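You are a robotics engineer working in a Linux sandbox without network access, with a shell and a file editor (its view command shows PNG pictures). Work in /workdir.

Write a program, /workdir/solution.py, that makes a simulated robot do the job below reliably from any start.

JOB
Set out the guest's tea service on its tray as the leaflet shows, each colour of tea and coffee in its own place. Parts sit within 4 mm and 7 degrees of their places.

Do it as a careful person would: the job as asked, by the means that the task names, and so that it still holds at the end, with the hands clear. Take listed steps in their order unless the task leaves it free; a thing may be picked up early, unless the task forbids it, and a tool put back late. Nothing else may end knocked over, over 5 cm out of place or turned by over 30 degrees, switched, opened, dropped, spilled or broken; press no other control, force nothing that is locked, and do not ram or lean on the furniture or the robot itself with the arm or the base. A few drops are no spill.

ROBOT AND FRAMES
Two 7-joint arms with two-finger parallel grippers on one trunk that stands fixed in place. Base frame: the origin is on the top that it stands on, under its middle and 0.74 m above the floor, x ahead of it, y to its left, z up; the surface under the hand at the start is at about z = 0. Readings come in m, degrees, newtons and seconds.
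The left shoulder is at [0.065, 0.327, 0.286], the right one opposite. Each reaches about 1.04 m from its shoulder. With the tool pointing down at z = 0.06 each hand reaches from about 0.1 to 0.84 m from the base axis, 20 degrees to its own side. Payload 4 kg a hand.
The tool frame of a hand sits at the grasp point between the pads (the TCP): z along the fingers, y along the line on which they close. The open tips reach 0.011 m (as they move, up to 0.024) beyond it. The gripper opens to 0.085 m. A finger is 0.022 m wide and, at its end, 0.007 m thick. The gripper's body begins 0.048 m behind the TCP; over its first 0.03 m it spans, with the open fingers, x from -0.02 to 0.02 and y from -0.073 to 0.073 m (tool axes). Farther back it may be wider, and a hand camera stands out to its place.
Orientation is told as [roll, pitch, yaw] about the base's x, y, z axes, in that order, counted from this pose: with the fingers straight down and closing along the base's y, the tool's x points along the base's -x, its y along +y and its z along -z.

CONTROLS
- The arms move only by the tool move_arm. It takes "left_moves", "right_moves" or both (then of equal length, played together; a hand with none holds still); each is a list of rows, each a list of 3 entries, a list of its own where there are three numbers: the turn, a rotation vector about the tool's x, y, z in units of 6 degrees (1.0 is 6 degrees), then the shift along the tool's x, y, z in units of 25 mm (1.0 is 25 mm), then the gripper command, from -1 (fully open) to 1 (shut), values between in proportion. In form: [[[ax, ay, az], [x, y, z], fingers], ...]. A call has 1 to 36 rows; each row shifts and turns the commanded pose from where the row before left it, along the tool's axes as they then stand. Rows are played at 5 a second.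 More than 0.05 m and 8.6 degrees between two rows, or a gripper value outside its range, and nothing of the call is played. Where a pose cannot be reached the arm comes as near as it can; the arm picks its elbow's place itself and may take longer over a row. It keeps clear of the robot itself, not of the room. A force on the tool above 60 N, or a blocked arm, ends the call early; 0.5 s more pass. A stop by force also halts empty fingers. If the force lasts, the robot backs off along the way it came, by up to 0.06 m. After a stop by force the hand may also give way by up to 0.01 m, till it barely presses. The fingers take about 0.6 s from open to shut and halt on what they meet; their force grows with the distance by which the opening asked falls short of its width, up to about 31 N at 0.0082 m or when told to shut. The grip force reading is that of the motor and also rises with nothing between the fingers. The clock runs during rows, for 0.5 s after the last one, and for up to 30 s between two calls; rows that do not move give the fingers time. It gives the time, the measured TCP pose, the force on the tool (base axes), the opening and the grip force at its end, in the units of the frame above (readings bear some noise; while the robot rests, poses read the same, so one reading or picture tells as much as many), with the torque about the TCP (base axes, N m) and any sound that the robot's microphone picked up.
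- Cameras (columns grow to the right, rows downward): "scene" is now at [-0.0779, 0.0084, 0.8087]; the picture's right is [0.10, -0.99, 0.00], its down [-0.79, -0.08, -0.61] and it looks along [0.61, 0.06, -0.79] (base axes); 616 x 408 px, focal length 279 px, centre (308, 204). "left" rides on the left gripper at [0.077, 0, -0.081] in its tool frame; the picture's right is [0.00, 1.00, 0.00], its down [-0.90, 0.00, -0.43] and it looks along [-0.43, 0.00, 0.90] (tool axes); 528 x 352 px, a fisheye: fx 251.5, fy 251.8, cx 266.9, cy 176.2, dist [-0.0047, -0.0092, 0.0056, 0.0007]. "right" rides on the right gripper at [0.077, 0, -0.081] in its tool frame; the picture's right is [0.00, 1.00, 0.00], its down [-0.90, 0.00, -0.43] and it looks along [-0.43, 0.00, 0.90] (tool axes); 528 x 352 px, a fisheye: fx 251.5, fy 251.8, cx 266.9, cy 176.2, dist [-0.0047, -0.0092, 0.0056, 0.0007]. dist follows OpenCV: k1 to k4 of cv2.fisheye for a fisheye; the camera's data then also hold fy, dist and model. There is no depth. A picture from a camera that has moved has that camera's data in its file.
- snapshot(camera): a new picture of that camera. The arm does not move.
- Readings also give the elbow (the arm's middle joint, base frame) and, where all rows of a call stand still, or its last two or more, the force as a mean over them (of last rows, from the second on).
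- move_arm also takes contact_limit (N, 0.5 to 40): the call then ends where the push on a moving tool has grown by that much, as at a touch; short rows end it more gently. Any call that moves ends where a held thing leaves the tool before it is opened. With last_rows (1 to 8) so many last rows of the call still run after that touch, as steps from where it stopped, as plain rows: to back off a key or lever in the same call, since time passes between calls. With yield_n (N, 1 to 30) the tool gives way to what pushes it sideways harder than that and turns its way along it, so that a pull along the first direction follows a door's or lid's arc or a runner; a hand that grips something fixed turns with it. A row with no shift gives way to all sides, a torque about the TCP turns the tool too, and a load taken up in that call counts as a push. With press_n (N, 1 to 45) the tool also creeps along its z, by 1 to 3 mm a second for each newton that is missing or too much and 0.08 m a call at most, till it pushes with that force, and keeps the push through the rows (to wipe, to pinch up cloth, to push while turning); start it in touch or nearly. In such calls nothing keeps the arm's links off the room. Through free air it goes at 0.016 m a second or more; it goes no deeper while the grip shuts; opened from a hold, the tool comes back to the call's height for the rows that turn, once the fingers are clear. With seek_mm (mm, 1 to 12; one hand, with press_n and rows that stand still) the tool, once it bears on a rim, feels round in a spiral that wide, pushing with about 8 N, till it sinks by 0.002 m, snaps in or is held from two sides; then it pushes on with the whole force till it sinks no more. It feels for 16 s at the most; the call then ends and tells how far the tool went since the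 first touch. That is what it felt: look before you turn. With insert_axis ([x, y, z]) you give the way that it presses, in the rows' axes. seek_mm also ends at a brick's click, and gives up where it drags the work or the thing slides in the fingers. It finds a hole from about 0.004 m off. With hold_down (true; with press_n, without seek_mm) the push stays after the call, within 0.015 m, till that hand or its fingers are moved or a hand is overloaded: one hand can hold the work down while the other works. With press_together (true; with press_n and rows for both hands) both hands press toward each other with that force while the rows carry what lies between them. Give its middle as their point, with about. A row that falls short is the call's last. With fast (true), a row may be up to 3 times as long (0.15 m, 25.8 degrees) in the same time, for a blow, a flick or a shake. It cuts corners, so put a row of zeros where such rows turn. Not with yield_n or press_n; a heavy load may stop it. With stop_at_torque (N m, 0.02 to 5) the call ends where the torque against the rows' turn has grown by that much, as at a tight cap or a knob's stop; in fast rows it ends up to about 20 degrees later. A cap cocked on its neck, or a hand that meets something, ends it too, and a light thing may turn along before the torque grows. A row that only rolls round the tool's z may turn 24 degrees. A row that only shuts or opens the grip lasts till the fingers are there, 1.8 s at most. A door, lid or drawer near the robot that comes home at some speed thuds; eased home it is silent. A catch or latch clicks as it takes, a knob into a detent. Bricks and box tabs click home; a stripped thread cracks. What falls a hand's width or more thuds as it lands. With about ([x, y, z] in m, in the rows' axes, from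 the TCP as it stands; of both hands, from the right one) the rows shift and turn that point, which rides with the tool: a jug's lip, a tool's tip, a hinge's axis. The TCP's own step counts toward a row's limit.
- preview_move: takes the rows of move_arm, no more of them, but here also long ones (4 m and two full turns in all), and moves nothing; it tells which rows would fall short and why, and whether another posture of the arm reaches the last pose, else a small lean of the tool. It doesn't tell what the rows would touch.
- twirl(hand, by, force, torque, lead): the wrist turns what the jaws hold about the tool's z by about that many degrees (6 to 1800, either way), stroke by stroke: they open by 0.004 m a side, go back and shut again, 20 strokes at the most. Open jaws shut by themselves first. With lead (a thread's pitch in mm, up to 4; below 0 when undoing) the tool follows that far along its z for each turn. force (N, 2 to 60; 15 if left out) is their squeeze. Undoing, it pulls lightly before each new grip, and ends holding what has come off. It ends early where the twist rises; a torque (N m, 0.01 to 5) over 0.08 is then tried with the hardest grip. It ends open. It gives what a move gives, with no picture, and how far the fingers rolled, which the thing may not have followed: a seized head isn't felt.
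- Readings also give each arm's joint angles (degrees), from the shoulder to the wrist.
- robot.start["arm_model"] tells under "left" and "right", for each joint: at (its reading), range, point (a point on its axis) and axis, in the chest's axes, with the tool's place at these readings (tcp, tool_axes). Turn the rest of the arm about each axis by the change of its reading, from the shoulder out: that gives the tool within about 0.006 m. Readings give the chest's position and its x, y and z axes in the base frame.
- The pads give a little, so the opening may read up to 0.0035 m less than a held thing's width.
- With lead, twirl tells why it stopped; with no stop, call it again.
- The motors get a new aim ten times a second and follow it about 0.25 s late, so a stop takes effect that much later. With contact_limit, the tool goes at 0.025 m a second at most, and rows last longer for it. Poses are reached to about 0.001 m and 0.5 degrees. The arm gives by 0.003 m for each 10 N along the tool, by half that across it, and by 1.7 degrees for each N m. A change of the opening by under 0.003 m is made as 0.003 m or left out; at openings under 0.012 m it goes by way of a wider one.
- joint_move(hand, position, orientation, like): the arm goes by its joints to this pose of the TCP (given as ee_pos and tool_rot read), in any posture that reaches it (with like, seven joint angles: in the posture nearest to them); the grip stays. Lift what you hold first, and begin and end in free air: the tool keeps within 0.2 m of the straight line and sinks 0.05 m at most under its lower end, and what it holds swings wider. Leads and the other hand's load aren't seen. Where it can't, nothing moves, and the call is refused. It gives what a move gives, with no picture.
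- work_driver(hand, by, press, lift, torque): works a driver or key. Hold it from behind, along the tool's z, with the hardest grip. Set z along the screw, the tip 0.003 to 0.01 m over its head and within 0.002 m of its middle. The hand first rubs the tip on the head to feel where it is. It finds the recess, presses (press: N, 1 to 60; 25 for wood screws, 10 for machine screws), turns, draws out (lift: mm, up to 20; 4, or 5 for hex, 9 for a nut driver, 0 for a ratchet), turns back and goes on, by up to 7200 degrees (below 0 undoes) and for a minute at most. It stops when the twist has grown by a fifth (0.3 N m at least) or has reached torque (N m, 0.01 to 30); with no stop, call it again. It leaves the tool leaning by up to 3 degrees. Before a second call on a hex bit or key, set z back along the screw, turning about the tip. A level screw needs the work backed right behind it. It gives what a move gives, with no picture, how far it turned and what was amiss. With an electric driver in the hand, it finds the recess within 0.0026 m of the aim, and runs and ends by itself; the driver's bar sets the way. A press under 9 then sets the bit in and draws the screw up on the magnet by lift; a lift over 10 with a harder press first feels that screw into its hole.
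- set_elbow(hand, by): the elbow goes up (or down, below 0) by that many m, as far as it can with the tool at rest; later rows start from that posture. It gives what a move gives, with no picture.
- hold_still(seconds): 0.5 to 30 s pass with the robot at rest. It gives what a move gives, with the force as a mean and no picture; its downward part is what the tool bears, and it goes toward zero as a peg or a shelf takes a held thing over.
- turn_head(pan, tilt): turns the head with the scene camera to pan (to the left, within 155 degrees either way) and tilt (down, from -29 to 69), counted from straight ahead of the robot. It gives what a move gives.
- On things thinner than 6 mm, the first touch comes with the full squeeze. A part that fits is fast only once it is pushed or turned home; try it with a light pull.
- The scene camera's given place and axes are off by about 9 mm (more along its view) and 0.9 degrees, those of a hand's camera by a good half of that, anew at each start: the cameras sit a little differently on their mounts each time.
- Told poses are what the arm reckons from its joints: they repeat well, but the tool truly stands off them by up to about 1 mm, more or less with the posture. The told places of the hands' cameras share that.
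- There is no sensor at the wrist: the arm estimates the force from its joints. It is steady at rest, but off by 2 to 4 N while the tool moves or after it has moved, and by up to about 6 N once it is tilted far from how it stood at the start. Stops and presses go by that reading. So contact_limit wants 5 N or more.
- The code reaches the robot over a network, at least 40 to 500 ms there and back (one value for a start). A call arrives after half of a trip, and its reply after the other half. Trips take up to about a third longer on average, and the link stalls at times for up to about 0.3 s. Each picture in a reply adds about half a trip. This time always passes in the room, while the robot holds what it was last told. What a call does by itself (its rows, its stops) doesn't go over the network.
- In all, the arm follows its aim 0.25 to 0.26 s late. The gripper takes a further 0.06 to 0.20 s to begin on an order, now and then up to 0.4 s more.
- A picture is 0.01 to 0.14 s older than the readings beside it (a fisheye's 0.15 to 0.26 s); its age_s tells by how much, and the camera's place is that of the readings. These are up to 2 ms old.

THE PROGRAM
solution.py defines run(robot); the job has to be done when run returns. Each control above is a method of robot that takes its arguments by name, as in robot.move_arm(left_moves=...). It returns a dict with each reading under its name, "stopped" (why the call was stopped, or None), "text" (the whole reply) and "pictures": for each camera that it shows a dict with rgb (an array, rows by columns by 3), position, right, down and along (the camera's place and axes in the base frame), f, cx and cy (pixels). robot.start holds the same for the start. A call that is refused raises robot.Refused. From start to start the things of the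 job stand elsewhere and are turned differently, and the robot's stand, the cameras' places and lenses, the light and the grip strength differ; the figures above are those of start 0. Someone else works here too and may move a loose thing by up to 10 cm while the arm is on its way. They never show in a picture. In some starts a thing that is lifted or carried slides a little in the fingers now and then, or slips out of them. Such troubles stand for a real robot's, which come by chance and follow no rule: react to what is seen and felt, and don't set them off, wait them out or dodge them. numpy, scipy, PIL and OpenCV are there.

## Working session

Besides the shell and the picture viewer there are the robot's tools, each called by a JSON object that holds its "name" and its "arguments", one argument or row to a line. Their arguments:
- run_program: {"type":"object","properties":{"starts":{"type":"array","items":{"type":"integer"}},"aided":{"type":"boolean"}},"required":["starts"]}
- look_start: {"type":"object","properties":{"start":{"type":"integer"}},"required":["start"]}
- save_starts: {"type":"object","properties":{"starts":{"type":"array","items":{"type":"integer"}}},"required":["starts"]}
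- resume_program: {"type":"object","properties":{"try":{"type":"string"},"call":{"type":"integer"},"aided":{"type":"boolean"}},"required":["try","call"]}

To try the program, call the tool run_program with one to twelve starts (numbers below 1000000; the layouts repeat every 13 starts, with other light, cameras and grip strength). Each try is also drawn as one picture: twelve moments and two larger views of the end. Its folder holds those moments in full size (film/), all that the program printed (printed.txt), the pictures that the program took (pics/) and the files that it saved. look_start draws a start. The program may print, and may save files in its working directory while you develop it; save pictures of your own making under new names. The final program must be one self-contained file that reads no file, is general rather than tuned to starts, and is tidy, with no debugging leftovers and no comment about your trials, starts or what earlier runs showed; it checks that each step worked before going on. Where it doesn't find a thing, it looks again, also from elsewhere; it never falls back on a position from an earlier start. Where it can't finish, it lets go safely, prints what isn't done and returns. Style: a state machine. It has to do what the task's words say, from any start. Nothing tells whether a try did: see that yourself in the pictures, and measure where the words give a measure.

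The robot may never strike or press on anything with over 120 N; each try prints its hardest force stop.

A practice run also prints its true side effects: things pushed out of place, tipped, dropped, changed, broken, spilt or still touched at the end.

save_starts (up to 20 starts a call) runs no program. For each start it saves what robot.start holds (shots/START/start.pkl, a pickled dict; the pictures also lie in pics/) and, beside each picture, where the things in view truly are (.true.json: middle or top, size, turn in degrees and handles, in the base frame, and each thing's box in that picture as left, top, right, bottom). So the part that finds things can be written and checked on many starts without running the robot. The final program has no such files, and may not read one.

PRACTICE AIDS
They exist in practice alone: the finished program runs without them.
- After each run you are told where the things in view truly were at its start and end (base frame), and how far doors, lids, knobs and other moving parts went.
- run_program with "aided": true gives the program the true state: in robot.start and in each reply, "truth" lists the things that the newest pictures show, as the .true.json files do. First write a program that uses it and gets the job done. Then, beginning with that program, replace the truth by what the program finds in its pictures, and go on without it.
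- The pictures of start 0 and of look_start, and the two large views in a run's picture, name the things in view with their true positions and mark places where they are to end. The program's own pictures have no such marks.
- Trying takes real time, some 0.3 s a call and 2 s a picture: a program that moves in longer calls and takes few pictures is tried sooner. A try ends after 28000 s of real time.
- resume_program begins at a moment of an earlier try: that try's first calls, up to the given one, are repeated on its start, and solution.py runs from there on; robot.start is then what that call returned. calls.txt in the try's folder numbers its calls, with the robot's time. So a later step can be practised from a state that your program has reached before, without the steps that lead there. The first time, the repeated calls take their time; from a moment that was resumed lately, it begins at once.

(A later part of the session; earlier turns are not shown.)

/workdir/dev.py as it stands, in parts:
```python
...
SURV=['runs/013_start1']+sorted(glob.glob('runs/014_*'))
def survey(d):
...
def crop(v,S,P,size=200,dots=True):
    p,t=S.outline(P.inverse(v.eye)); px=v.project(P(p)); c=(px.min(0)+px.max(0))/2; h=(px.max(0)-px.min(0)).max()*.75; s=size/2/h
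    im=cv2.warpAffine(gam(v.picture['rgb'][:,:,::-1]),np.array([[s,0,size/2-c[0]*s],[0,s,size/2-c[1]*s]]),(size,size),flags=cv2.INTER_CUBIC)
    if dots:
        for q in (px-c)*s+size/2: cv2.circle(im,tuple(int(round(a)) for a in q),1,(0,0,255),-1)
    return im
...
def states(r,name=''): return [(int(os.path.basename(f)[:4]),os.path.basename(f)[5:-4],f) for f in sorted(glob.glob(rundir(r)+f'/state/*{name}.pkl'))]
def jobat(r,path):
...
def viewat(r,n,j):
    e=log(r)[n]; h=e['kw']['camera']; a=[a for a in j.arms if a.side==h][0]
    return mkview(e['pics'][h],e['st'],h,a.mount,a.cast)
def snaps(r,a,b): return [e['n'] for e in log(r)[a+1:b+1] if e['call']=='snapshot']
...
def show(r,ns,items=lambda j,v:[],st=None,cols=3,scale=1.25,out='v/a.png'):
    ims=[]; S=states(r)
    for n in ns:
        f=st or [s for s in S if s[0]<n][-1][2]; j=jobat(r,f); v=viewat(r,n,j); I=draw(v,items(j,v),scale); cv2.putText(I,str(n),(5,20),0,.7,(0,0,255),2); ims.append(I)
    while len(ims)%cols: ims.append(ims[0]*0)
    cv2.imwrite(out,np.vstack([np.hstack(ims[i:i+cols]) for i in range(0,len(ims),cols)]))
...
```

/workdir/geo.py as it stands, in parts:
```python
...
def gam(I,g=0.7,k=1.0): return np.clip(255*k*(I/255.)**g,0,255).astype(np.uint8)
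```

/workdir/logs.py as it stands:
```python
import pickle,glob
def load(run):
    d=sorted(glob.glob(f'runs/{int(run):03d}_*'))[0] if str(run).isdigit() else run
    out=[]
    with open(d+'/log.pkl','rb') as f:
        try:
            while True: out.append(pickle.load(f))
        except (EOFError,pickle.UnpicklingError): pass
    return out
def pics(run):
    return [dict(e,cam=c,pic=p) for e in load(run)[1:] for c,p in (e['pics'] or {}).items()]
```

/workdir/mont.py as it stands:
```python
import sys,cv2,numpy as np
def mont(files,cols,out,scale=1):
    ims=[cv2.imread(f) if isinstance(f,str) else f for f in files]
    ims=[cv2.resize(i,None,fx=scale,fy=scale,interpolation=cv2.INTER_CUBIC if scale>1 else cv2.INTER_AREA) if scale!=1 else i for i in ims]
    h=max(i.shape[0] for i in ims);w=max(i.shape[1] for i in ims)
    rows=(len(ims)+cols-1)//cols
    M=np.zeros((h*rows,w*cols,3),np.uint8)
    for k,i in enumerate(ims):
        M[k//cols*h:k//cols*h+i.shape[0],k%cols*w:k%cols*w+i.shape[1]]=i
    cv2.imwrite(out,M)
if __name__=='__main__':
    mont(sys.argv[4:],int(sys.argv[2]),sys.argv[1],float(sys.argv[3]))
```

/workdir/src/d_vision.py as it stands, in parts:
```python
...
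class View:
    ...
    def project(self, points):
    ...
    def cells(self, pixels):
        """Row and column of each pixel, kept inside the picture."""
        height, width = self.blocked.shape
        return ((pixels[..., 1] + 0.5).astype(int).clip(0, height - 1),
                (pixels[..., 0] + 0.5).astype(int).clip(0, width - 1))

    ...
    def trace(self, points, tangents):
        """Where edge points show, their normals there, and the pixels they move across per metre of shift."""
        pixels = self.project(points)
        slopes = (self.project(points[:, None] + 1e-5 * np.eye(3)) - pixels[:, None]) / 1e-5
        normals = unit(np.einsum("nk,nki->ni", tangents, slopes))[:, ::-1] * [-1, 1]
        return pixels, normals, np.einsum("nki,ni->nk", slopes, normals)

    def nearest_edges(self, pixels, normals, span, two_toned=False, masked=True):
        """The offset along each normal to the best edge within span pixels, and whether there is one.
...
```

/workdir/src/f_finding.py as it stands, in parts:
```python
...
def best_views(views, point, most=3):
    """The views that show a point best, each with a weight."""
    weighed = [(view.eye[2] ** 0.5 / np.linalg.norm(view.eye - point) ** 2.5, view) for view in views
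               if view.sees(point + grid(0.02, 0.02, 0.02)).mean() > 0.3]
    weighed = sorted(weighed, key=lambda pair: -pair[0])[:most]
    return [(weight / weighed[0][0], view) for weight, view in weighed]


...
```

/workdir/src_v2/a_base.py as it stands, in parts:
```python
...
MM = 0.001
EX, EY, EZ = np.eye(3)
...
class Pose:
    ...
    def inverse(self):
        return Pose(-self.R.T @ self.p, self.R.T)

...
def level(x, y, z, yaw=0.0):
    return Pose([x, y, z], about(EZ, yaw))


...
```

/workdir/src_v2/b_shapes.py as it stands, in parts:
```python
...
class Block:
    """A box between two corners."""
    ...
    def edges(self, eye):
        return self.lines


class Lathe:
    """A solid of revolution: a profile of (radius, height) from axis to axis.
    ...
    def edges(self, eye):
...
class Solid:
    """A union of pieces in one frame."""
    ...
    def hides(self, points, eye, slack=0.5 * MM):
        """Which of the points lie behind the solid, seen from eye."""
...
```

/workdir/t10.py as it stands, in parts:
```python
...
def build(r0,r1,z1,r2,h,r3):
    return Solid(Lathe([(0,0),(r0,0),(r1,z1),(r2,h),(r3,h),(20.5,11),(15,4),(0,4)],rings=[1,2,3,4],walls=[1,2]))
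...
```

View /workdir/v/a.png

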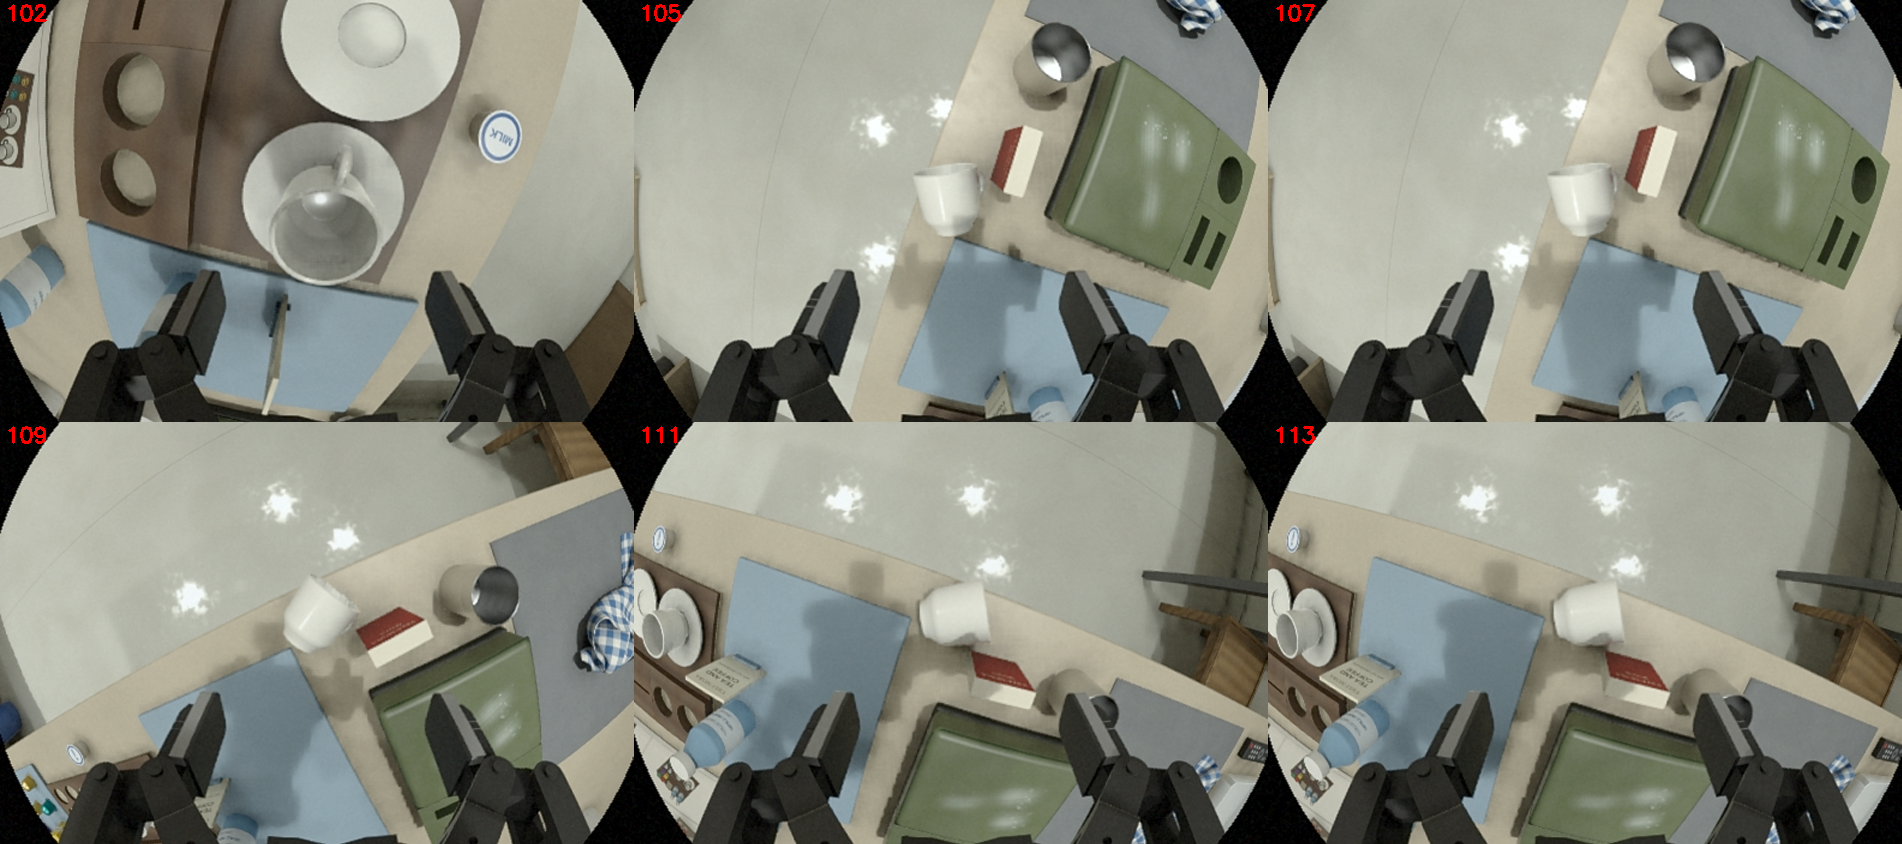

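```bash
cd /workdir && python - <<'E'
from dev import *
ims=[]
for d in SURV:
    V,tray,T=survey(d)
    tgt=tray([0.06,-0.52,0.03])
    bv=best_views(V,tgt,1)
    v=bv[0][1]
    # rectified view on plane z=0.03
    xs=np.arange(0.30,-0.30,-0.00125); ys=np.arange(-0.25,-0.85,-0.00125)
    G=np.stack(np.meshgrid(xs,ys,indexing='ij'),-1); P=tray(np.c_[G.reshape(-1,2),np.full(G[...,0].size,0.0)])
    px=v.project(P).reshape(len(xs),len(ys),2).astype(np.float32)
    I=cv2.remap(gam(v.picture['rgb'][:,:,::-1],.7),px[...,0],px[...,1],cv2.INTER_LINEAR)
    cv2.putText(I,d[-7:]+f' y{tray.p[1]:.2f}',(5,20),0,.6,(0,0,255),2); ims.append(I)
ims.append(ims[0]*0)
cv2.imwrite('v/a.png',np.vstack([np.hstack(ims[i:i+4]) for i in range(0,12,4)]))
E
```

```text
(no output)
```

View /workdir/v/a.png

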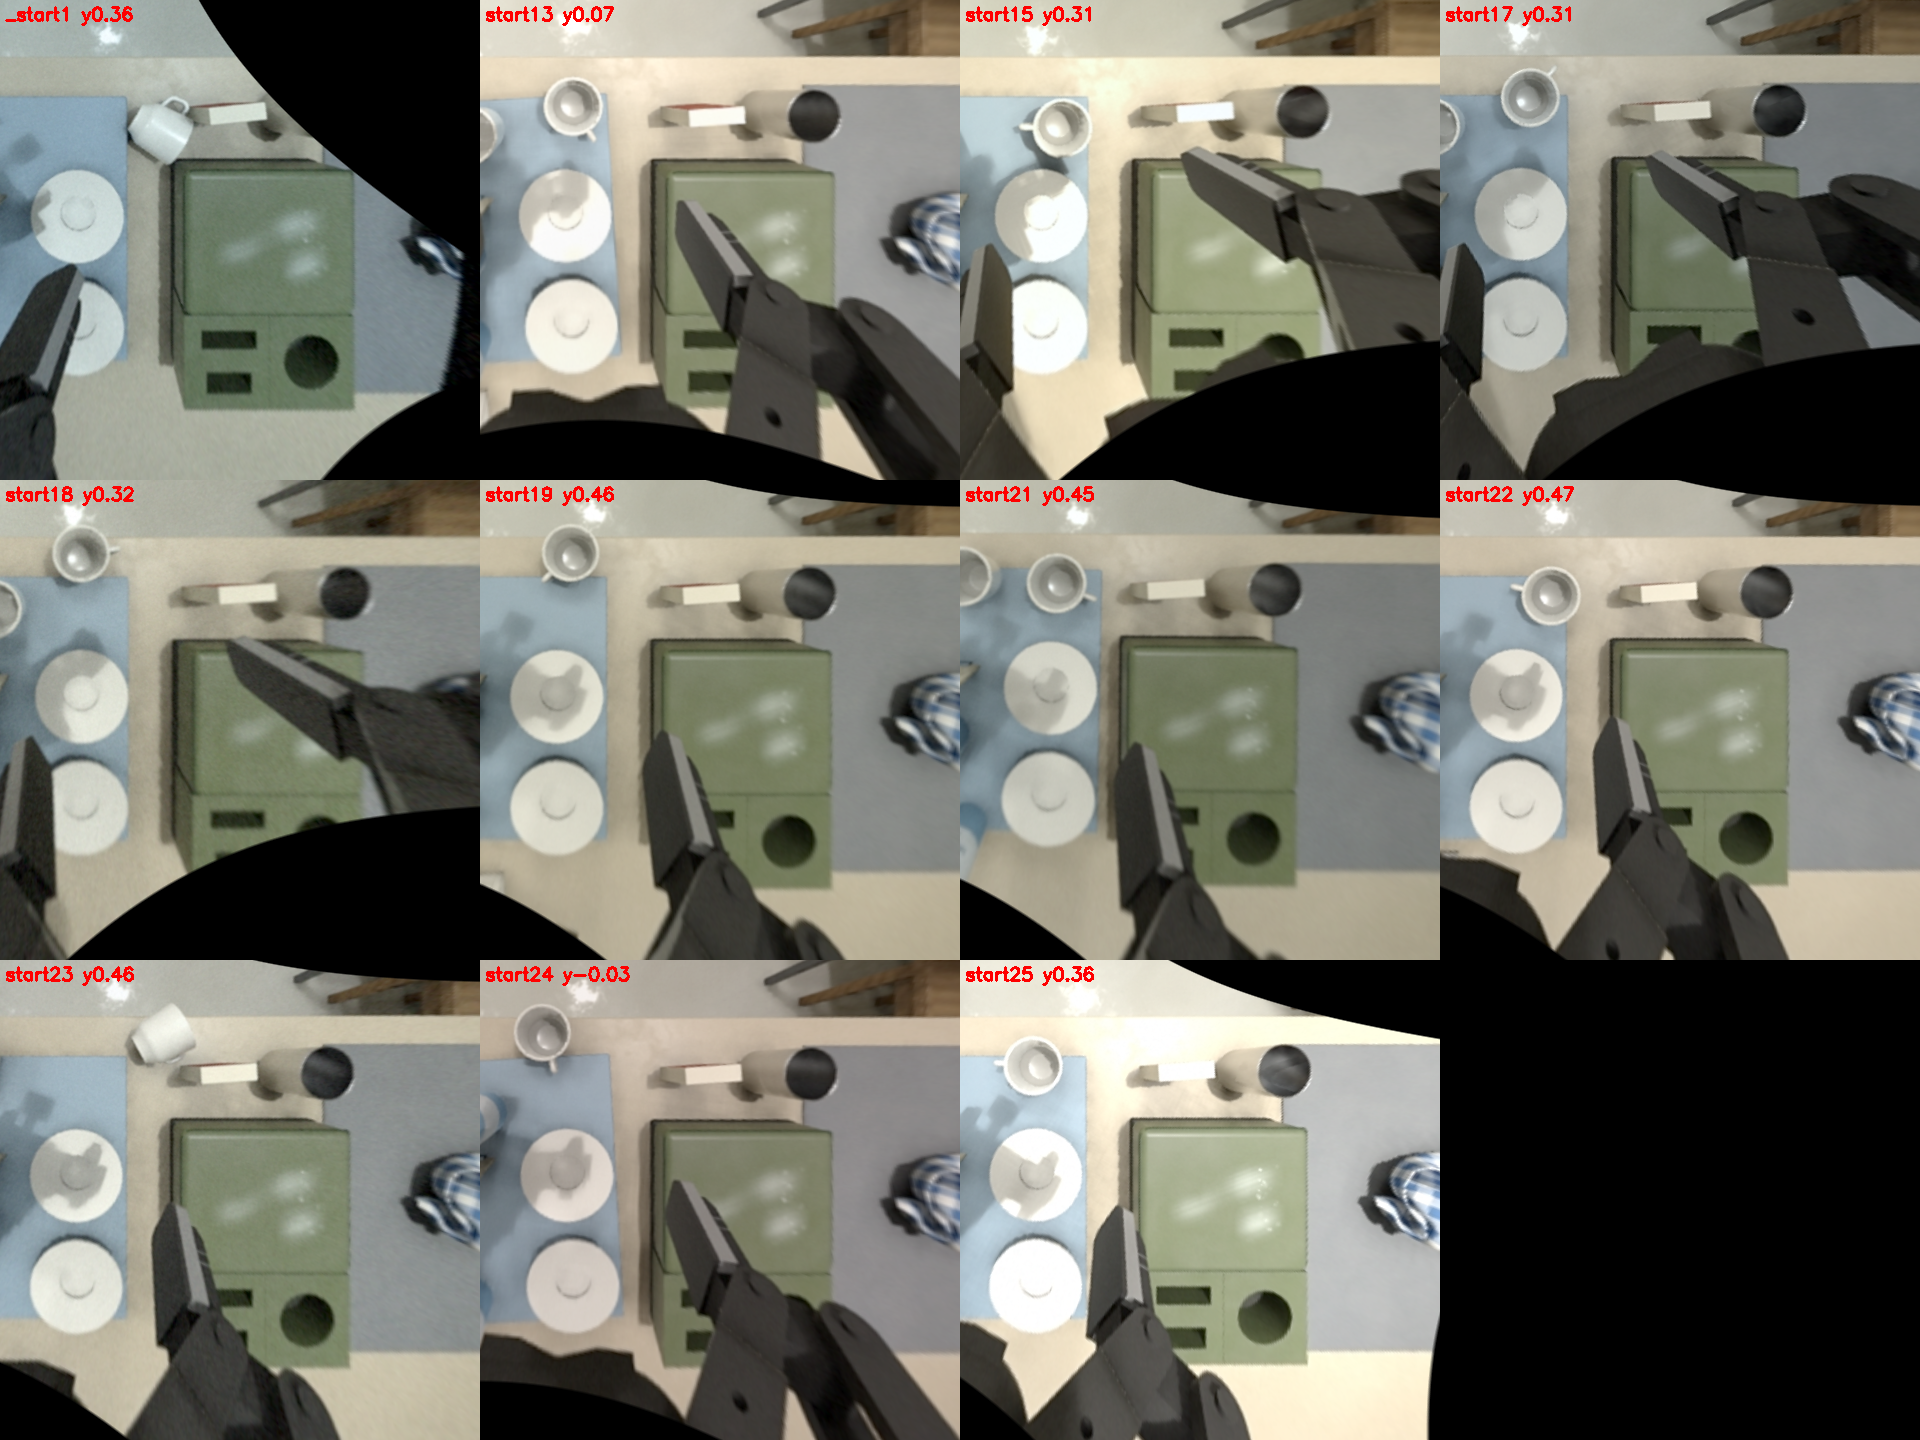

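```bash
cd /workdir && cat shapefit.py | head -50; python - <<'E'
from dev import *
r='019_start1'
print(snaps(r,0,260))
r='019_start10'
show(r,[116,118,125,127,129,133],cols=3,scale=1.2)
E
```

```text
import pickle,sys
src=''.join(open('src/'+f).read() for f in('a_base.py','b_shapes.py','c_arm.py','d_vision.py')); exec(src)
from logs import pics
from mont import mont
from geo import gam
M={'left':np.array([-0.2,-0.8,7.8,3.6,-4.1,0.1])*MM,'right':np.array([2.9,1.8,-5.3,6.8,-3.9,-0.2])*MM}
def mk(e):
    h=e['cam']; s=e['st']; return View(e['pic'],M[h],Pose(s[h+'_ee_pos'],Rotation.from_euler('xyz',s[h+'_tool_rot'],degrees=True).as_matrix()@DOWN),s[h+'_opening'])
V6=[mk(e) for e in pickle.load(open('runs/006_start0/log.pkl','rb'))]; V9=[mk(e) for e in pics(9)]
def dimfit(build,d0,places,fixed=(),spans=(5,4,3,2,2,1.5,1.5),sd=3):
    # places: list of (x,y,z,yaw,views)
    names=[k for k in d0 if k not in fixed]; nv=sum(len(p[4]) for p in places)
    x=np.r_[[d0[k] for k in names],np.zeros(3*len(places)+2*nv)]; x0=x.copy(); n=len(names)
    def parts(x):
        S=build(**{**d0,**dict(zip(names,x))}); j=n+3*len(places)
        for i,p in enumerate(places):
            a=x[n+3*i:][:3]
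            for v in p[4]:
                yield S,level(p[0]+(a[0]+x[j])*MM,p[1]+(a[1]+x[j+1])*MM,p[2],p[3]+a[2]),v; j+=2
    for sp in spans:
        obs=[]
        for S,P,v in parts(x):
            eye=P.inverse(v.eye); p,t=S.edges(eye); vis=~S.hides(p,eye); px,nn,g=v.trace(P(p),t@P.R.T)
            off,ok=v.nearest_edges(px,nn,sp); obs.append((P(p),g,off,ok&vis))
        r=np.concatenate([o[2][o[3]] for o in obs]); J=[]
        for k in range(len(x)):
            y=x.copy(); y[k]+=1e-4; col=[]
            for (S,P,v),(p,g,off,ok) in zip(parts(y),obs):
                q=P(S.edges(P.inverse(v.eye))[0]); col.append(((q-p)*g).sum(1)[ok]/1e-4 if len(q)==len(p) else np.zeros(ok.sum()))
            J.append(np.concatenate(col))
        J=np.array(J).T; W=np.r_[np.full(n,.3/sd),np.full(3*len(places),.02),np.full(2*nv,1.5)]; dx=np.zeros(len(x))
        for _ in range(5):
            w=1/(1+((r-J@dx)/(sp/4))**2); dx=np.linalg.solve((J.T*w)@J+np.diag(W**2),(J.T*w)@r-W**2*(x-x0))
        x+=dx
    print({k:round(float(a),1) for k,a in zip(names,x)},x[n:n+3*len(places)].round(1),'med',np.median(abs(r)).round(2))
    I=[]
    for S,P,v in parts(x):
        p,t=S.outline(P.inverse(v.eye)); px=v.project(P(p)); c=(px.min(0)+px.max(0))/2; h=(px.max(0)-px.min(0)).max()*.6; s=150/h
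        im=cv2.warpAffine(gam(v.picture['rgb'][:,:,::-1]),np.array([[s,0,150-c[0]*s],[0,s,150-c[1]*s]]),(300,300),flags=cv2.INTER_CUBIC)
        for q in (px-c)*s+150: cv2.circle(im,tuple(int(round(a)) for a in q),1,(0,0,255),-1)
        I.append(im)
    return I
def near(P,V,d=.3,ang=45): return [v for v in V if np.linalg.norm(v.eye-P)<d and angle_between(P-v.eye,v.axes[2])<ang and v.sees(np.array(P))]
[5, 7, 9, 11, 14, 16, 18, 20, 22, 24, 26, 28, 30, 32, 35, 37, 41, 48, 55, 59, 61, 65, 75, 77, 79, 83, 85, 89, 96, 103, 107, 109, 113, 117, 124, 129, 131, 133, 135, 138, 141, 143, 147, 151, 158, 162, 164, 166, 168, 170, 173, 175, 178, 180, 182, 184, 186, 188, 190, 192, 195, 197, 201, 205, 212, 215, 217, 219, 221, 223, 226, 228, 232, 236, 238, 240, 242, 244, 246, 248, 250, 254, 256, 260]
```

View /workdir/v/a.png

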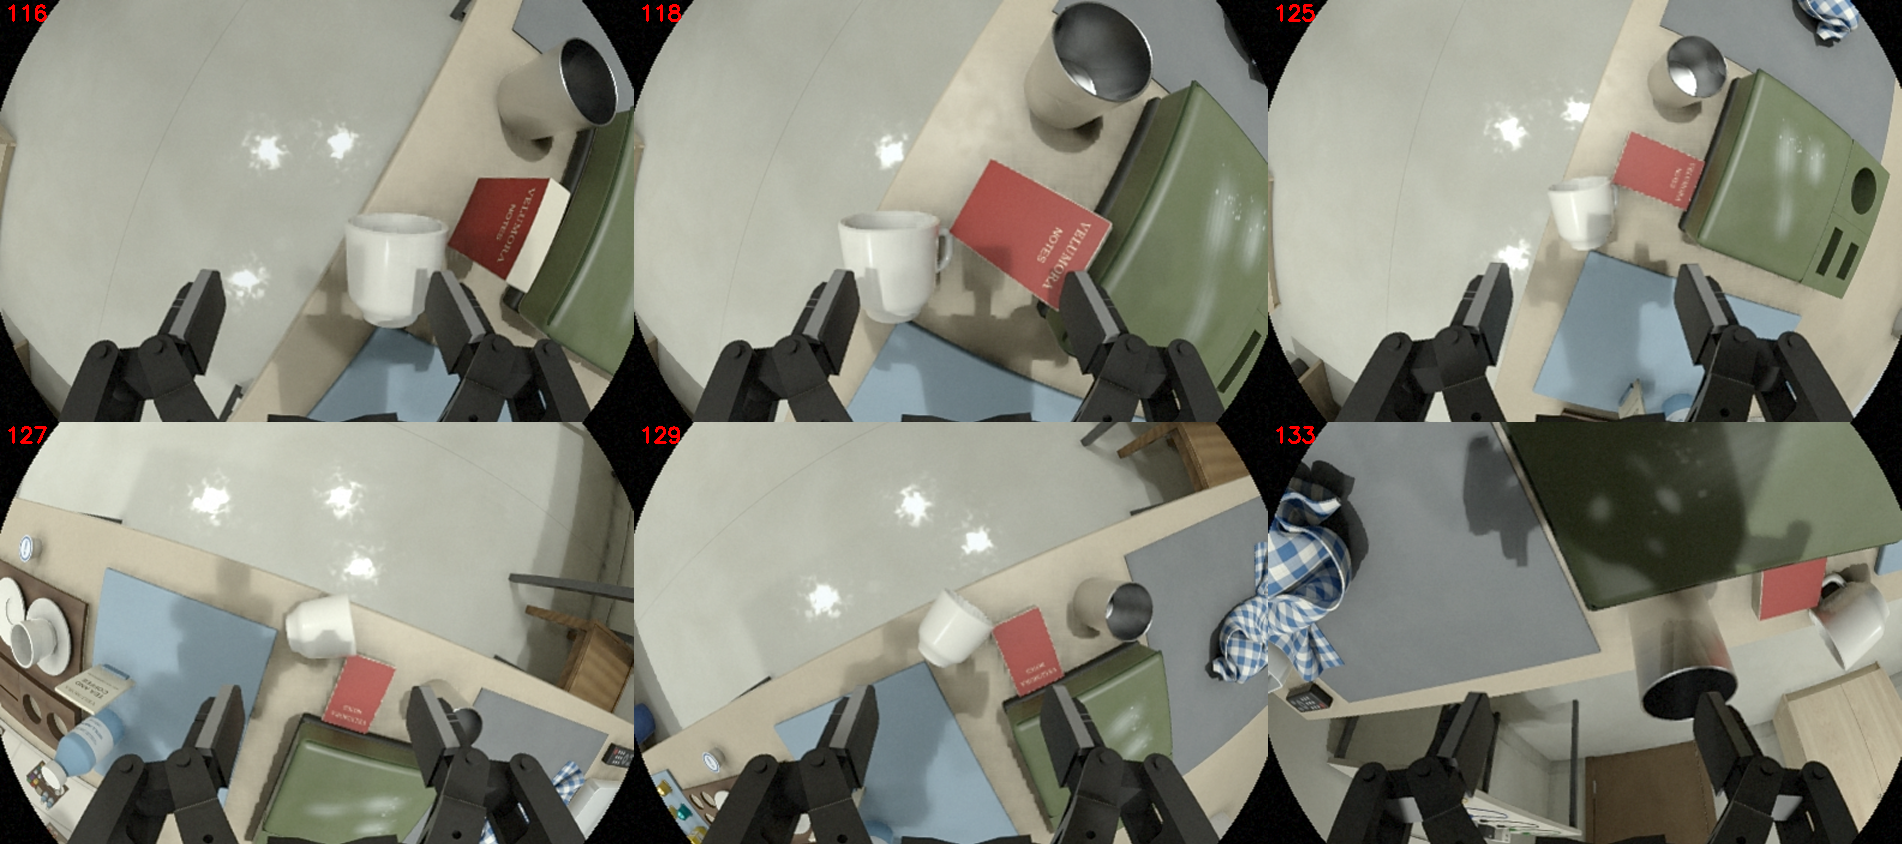

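```bash
cd /workdir && cat > dimfit.py <<'E'
from dev import *
def dimfit(build,d0,places,fixed=(),spans=(8,6,5,4,3,2,2,1.5,1.5),sd=6):
    names=[k for k in d0 if k not in fixed]; nv=sum(len(p[4]) for p in places)
    x=np.r_[[d0[k] for k in names],np.zeros(3*len(places)+2*nv)]; x0=x.copy(); n=len(names)
    def parts(x):
        S=build(**{**d0,**dict(zip(names,x))}); j=n+3*len(places)
        for i,p in enumerate(places):
            a=x[n+3*i:][:3]
            for v in p[4]:
                yield S,level(p[0]+(a[0]+x[j])*MM,p[1]+(a[1]+x[j+1])*MM,p[2],p[3]+a[2]),v; j+=2
    for sp in spans:
        obs=[]
        for S,P,v in parts(x):
            eye=P.inverse(v.eye); p,t=S.edges(eye); vis=~S.hides(p,eye); px,nn,g=v.trace(P(p),t@P.R.T)
            off,ok=v.nearest_edges(px,nn,sp); obs.append((P(p),g,off,ok&vis))
        r=np.concatenate([o[2][o[3]] for o in obs]); J=[]
        for k in range(len(x)):
            y=x.copy(); y[k]+=1e-4; col=[]
            for (S,P,v),(p,g,off,ok) in zip(parts(y),obs):
                q=P(S.edges(P.inverse(v.eye))[0]); col.append(((q-p)*g).sum(1)[ok]/1e-4 if len(q)==len(p) else np.zeros(ok.sum()))
            J.append(np.concatenate(col))
        J=np.array(J).T; W=np.r_[np.full(n,.3/sd),np.full(3*len(places),.02),np.full(2*nv,2.5)]; dx=np.zeros(len(x))
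        for _ in range(5):
            w=1/(1+((r-J@dx)/(sp/4))**2); dx=np.linalg.solve((J.T*w)@J+np.diag(W**2),(J.T*w)@r-W**2*(x-x0))
        x+=dx
    print({k:round(float(a),1) for k,a in zip(names,x)},x[n:n+3*len(places)].round(1),'med',np.median(abs(r)).round(2))
    return [crop(v,S,P,300) for S,P,v in parts(x)]
def tri(obs):
    from geo import rays
    A=np.zeros((3,3)); b=np.zeros(3)
    from scipy.optimize import least_squares
    f=lambda p:np.concatenate([v.project(p)-np.array(q) for v,q in obs])
    s=least_squares(f,np.mean([v.eye+v.axes[2]*.2 for v,q in obs],0)); return s.x,np.abs(s.fun).max()
E
python - <<'E'
from dimfit import *
r='019_start10'; j=jobat(r,[s for s in states(r) if s[0]<=116][-1][2]); V={n:viewat(r,n,j) for n in (105,109,111,116,118,125,127,129,133)}
print(j.tray.p)
s=1.2
def px(n,x,y,col,row): return (V[n],((x-col*634)/s,(y-row*422)/s))
# booklet top corners: 116 (col0,row0), 109 (col0,row1 of first), 111
for name,obs in dict(a=[px(116,551,179,0,0),px(105,1024,125,1,0),px(109,423,618,0,1)], b=[px(116,507,279,0,0),px(105,1004,194,1,0),px(109,371,652,0,1)],
   c=[px(116,570,193,0,0),px(105,1043,127,1,0),px(109,432,631,0,1)],d=[px(116,449,245,0,0),px(109,357,629,0,1),px(111,970,650,1,1)],
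   beak=[px(116,587,82,0,0),px(105,1061,53,1,0),px(109,496,594,0,1)],
   case1=[px(105,1122,57,1,0),px(109,528,637,0,1),px(125,1759,70,2,0)],case2=[px(105,1060,222,1,0),px(109,384,704,0,1),px(125,1695,243,2,0)],
   case3=[px(105,1210,290,1,0),px(125,1841,298,2,0)]).items():
    p,e=tri(obs); print(name,p.round(4),(j.tray.inverse(p)/MM).round(),round(e,1))
E
```

```text
[0.5301 0.4649 0.    ]
a [ 0.7022 -0.0584  0.0833] [ 172. -523.   83.] 1.2
b [ 0.6964 -0.0092  0.0808] [ 166. -474.   81.] 2.2
c [ 0.6884 -0.0609  0.0835] [ 158. -526.   84.] 2.9
d [ 0.6991 -0.0094  0.009 ] [ 169. -474.    9.] 1.0
beak [ 0.6916 -0.1298  0.0734] [ 162. -595.   73.] 1.3
case1 [ 0.6397 -0.1547  0.0744] [ 110. -620.   74.] 0.6
case2 [ 0.6515 -0.0031  0.0915] [ 121. -468.   92.] 4.2
case3 [0.3846 0.0057 0.0547] [-146. -459.   55.] 0.5
```

```bash
cd /workdir && python - <<'E'
from dimfit import *
r='019_start10'; j=jobat(r,[s for s in states(r) if s[0]<=116][-1][2]); V={n:viewat(r,n,j) for n in (105,109,111,116,118,125,127,129,133)}
T=j.tray
def at(u,v): return T([u*MM,v*MM,0])[:2]
S=[survey(d) for d in SURV[:2]]
def sv(i,u,v): 
    Vs,tr,_=S[i]; p=tr([u*MM,v*MM,0]); return (p[0],p[1],0,0,[v for w,v in best_views(Vs,p+EZ*.04,2)])
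I=dimfit(lambda a,b,h:Solid(Block((-a,-b,0),(a,b,h))),dict(a=7.5,b=26,h=82),[(*at(164,-499),0,0,[V[n] for n in (105,109,111,116)]),sv(0,164,-499),sv(1,164,-499)],spans=(4,3,2,2,1.5,1.5))
I+=dimfit(lambda r0,r1,h:Solid(Lathe([(0,0),(r0,0),(r1,h),(0,h)],rings=[1,2],walls=[1])),dict(r0=24,r1=25,h=75),[(*at(162,-592),0,0,[V[n] for n in (105,109,116,118,125,129,133)]),sv(1,162,-592)])
mont(I[:18],6,'v/a.png')
E
```

```text
{'a': 7.9, 'b': 25.7, 'h': 80.5} [-2.5 -0.8  3.7 -2.2 -5.1  6.2 -2.3 -1.7  4.3] med 0.2
{'r0': 26.2, 'r1': 25.1, 'h': 76.6} [-0.  -2.7  0.  -0.2 -3.6  0. ] med 0.38
```

View /workdir/v/a.png

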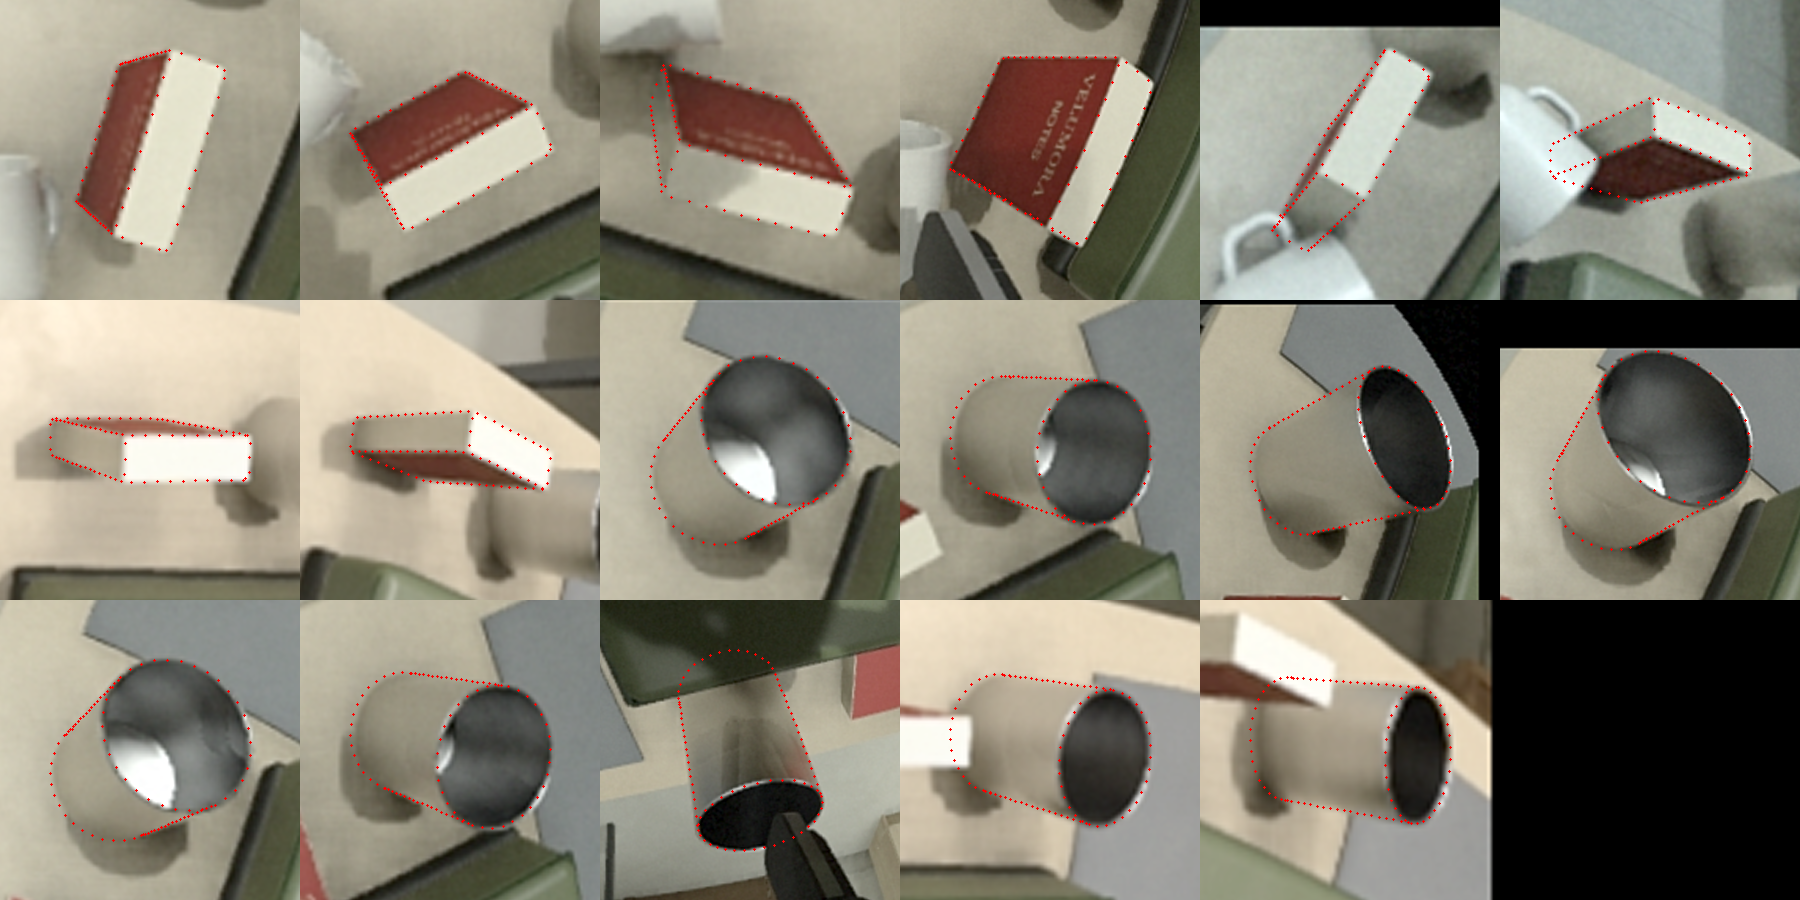

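```bash
cd /workdir && python - <<'E'
from dimfit import *
r='019_start10'; j=jobat(r,[s for s in states(r) if s[0]<=116][-1][2]); V={n:viewat(r,n,j) for n in (105,109,111,116,118,125,127,129,133)}
T=j.tray
def at(u,v): return T([u*MM,v*MM,0])[:2]
S=[survey(d) for d in SURV[:3]]
def sv(i,u,v): 
    Vs,tr,_=S[i]; p=tr([u*MM,v*MM,0]); return (p[0],p[1],0,0,[v for w,v in best_views(Vs,p+EZ*.04,3)])
B=lambda x0,x1,x2,x3,b,c,h,H:Solid(Block((x0,-b,0),(x1,b,h)),Block((x2,-c,h),(x3,c,H)))
I=dimfit(B,dict(x0=-132,x1=132,x2=-42,x3=124,b=90,c=85,h=52,H=75),[(*at(-14,-545),0,0,[V[n] for n in (105,109,125,127,129)]),sv(0,-14,-545),sv(1,-14,-545)],spans=(8,6,4,3,2,2,1.5,1.5),sd=10)
I=[cv2.resize(i,None,fx=1.5,fy=1.5) for i in I]
mont(I[:12],4,'v/a.png')
E
```

```text
{'x0': -130.1, 'x1': 129.1, 'x2': -39.3, 'x3': 120.1, 'b': 88.7, 'c': 79.6, 'h': 40.4, 'H': 76.7} [ 4.7  4.3  0.2 -6.1  8.1  0.1 -3.7  6.7  0. ] med 0.4
```

View /workdir/v/a.png

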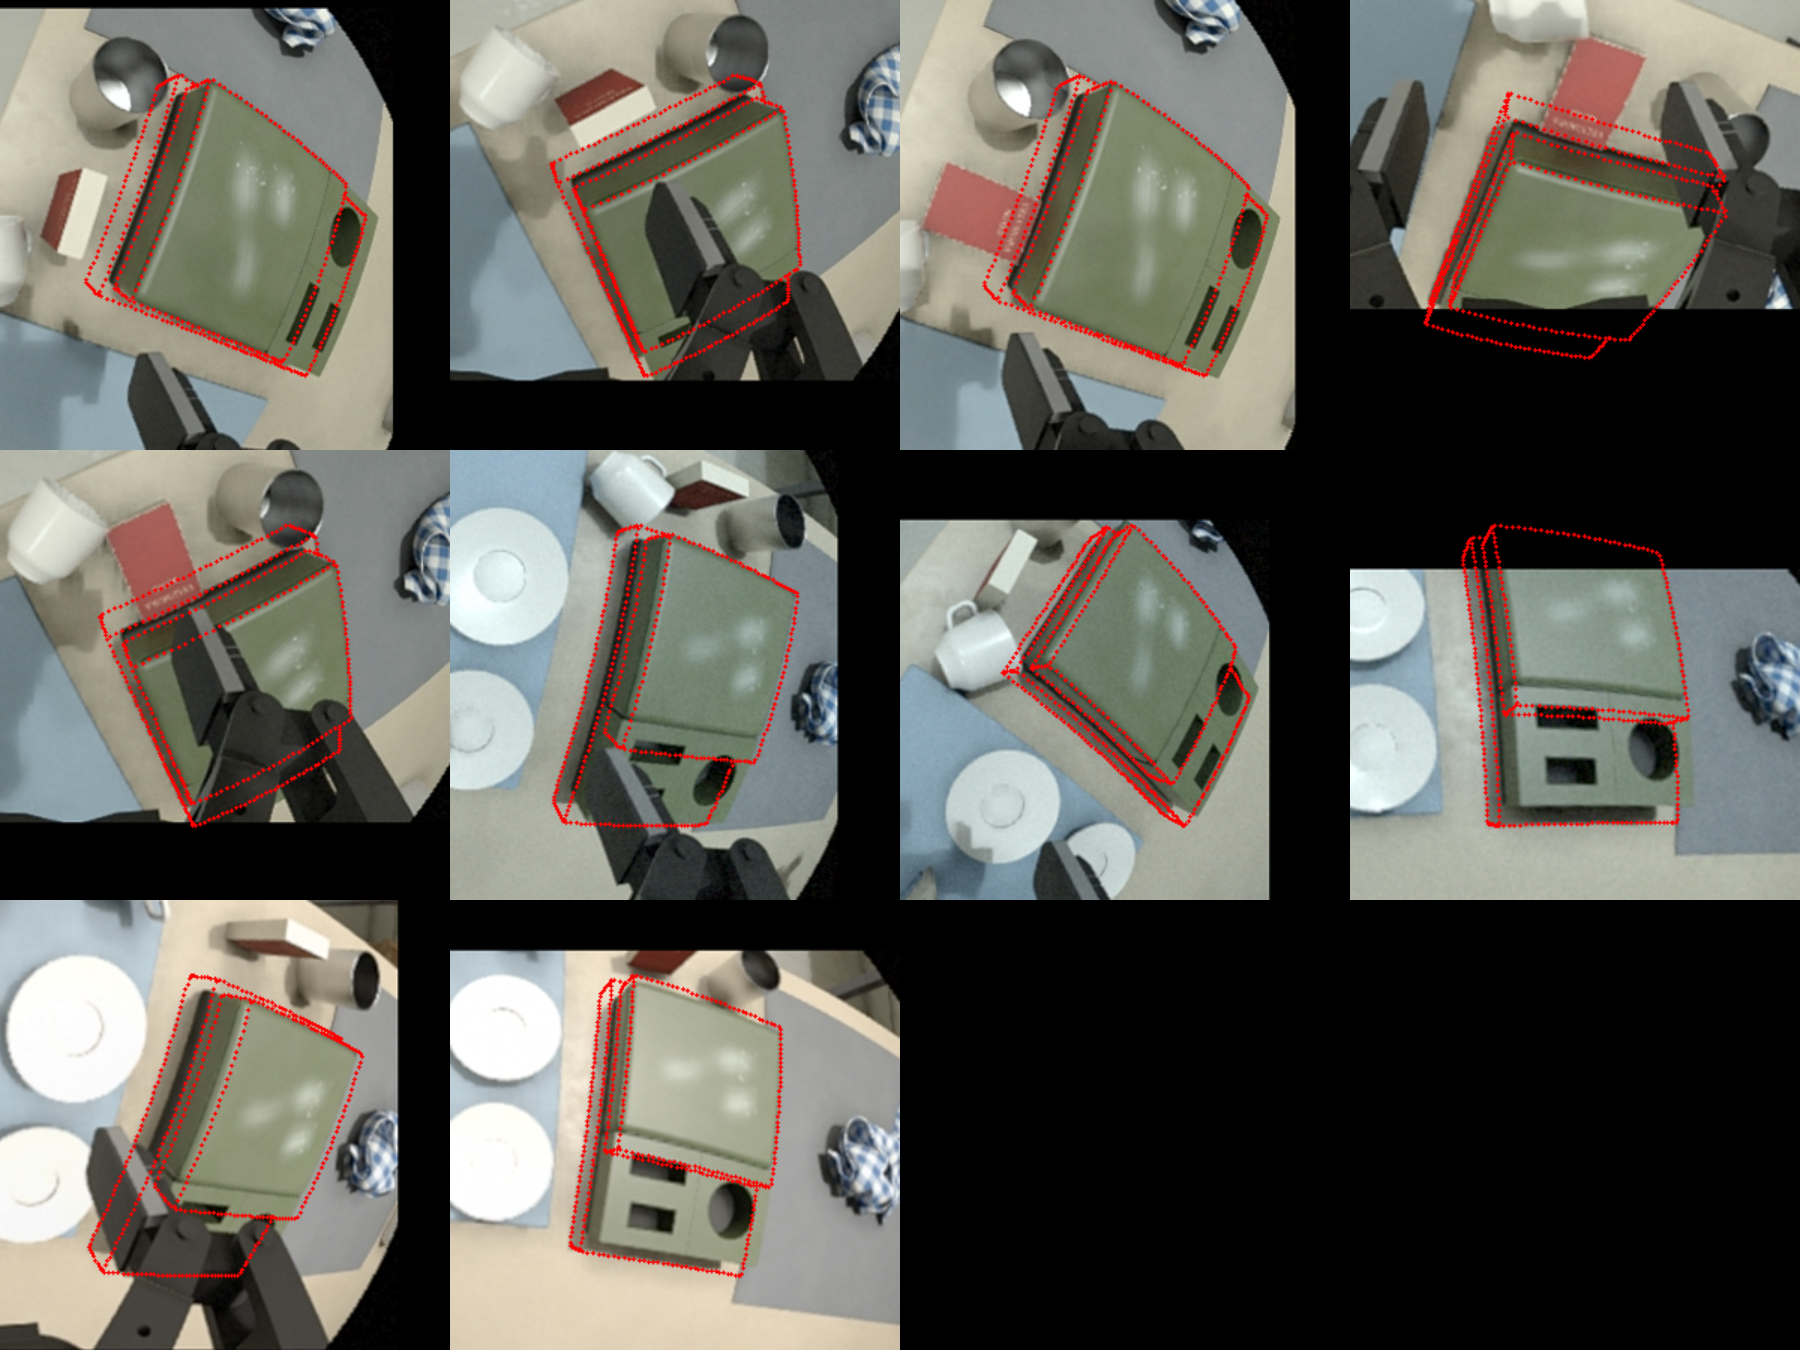

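```bash
cd /workdir && python - <<'E'
from dimfit import *
r='019_start10'; j=jobat(r,[s for s in states(r) if s[0]<=116][-1][2]); V={n:viewat(r,n,j) for n in (105,109,111,116,118,125,127,129,133)}
T=j.tray
def at(u,v): return T([u*MM,v*MM,0])[:2]
S=[survey(d) for d in SURV[:3]]
def sv(i,u,v): 
    Vs,tr,_=S[i]; p=tr([u*MM,v*MM,0]); return (p[0],p[1],0,0,[v for w,v in best_views(Vs,p+EZ*.04,3)])
B=lambda a,b,H:Solid(Block((-a,-b,0),(a,b,H)))
I=dimfit(B,dict(a=118,b=80,H=72),[(*at(-7,-541),0,0,[V[n] for n in (105,109,125,127,129)]),sv(0,-7,-541),sv(1,-7,-541)],spans=(6,4,3,2,2,1.5,1.5),sd=10)
I=[cv2.resize(i,None,fx=1.3,fy=1.3) for i in I]
mont(I[:12],4,'v/a.png')
# colours
for nm,P in dict(case=T([[0.04,-0.5,.073],[0.08,-0.59,.073],[-0.0,-0.58,.073],[.11,-.53,.04]]),book=T([[.172,-.5,.04],[.172,-.51,.02],[.164,-.5,.081]])).items():
    for n in (105,109,111): print(nm,n,(V[n].chroma-V[n].cast)[V[n].cells(V[n].project(P))].round(2).tolist())
E
```

```text
{'a': 119.5, 'b': 85.1, 'H': 60.1} [-11.1  -4.4   0.1  -9.   -6.1  -0.2  -8.   -6.2  -0.2] med 0.27
case 105 [[-0.09, -0.22], [-0.1, -0.25], [-0.09, -0.25], [-0.01, -0.18]]
case 109 [[-0.04, -0.02], [-0.09, -0.27], [-0.1, -0.26], [-0.02, -0.25]]
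case 111 [[-0.08, -0.18], [-0.09, -0.26], [-0.08, -0.24], [-0.02, -0.22]]
book 105 [[0.77, -0.13], [0.53, -0.12], [0.03, -0.07]]
book 109 [[0.89, -0.16], [0.74, -0.16], [0.03, -0.06]]
book 111 [[0.87, -0.15], [0.68, -0.16], [0.03, -0.07]]
```

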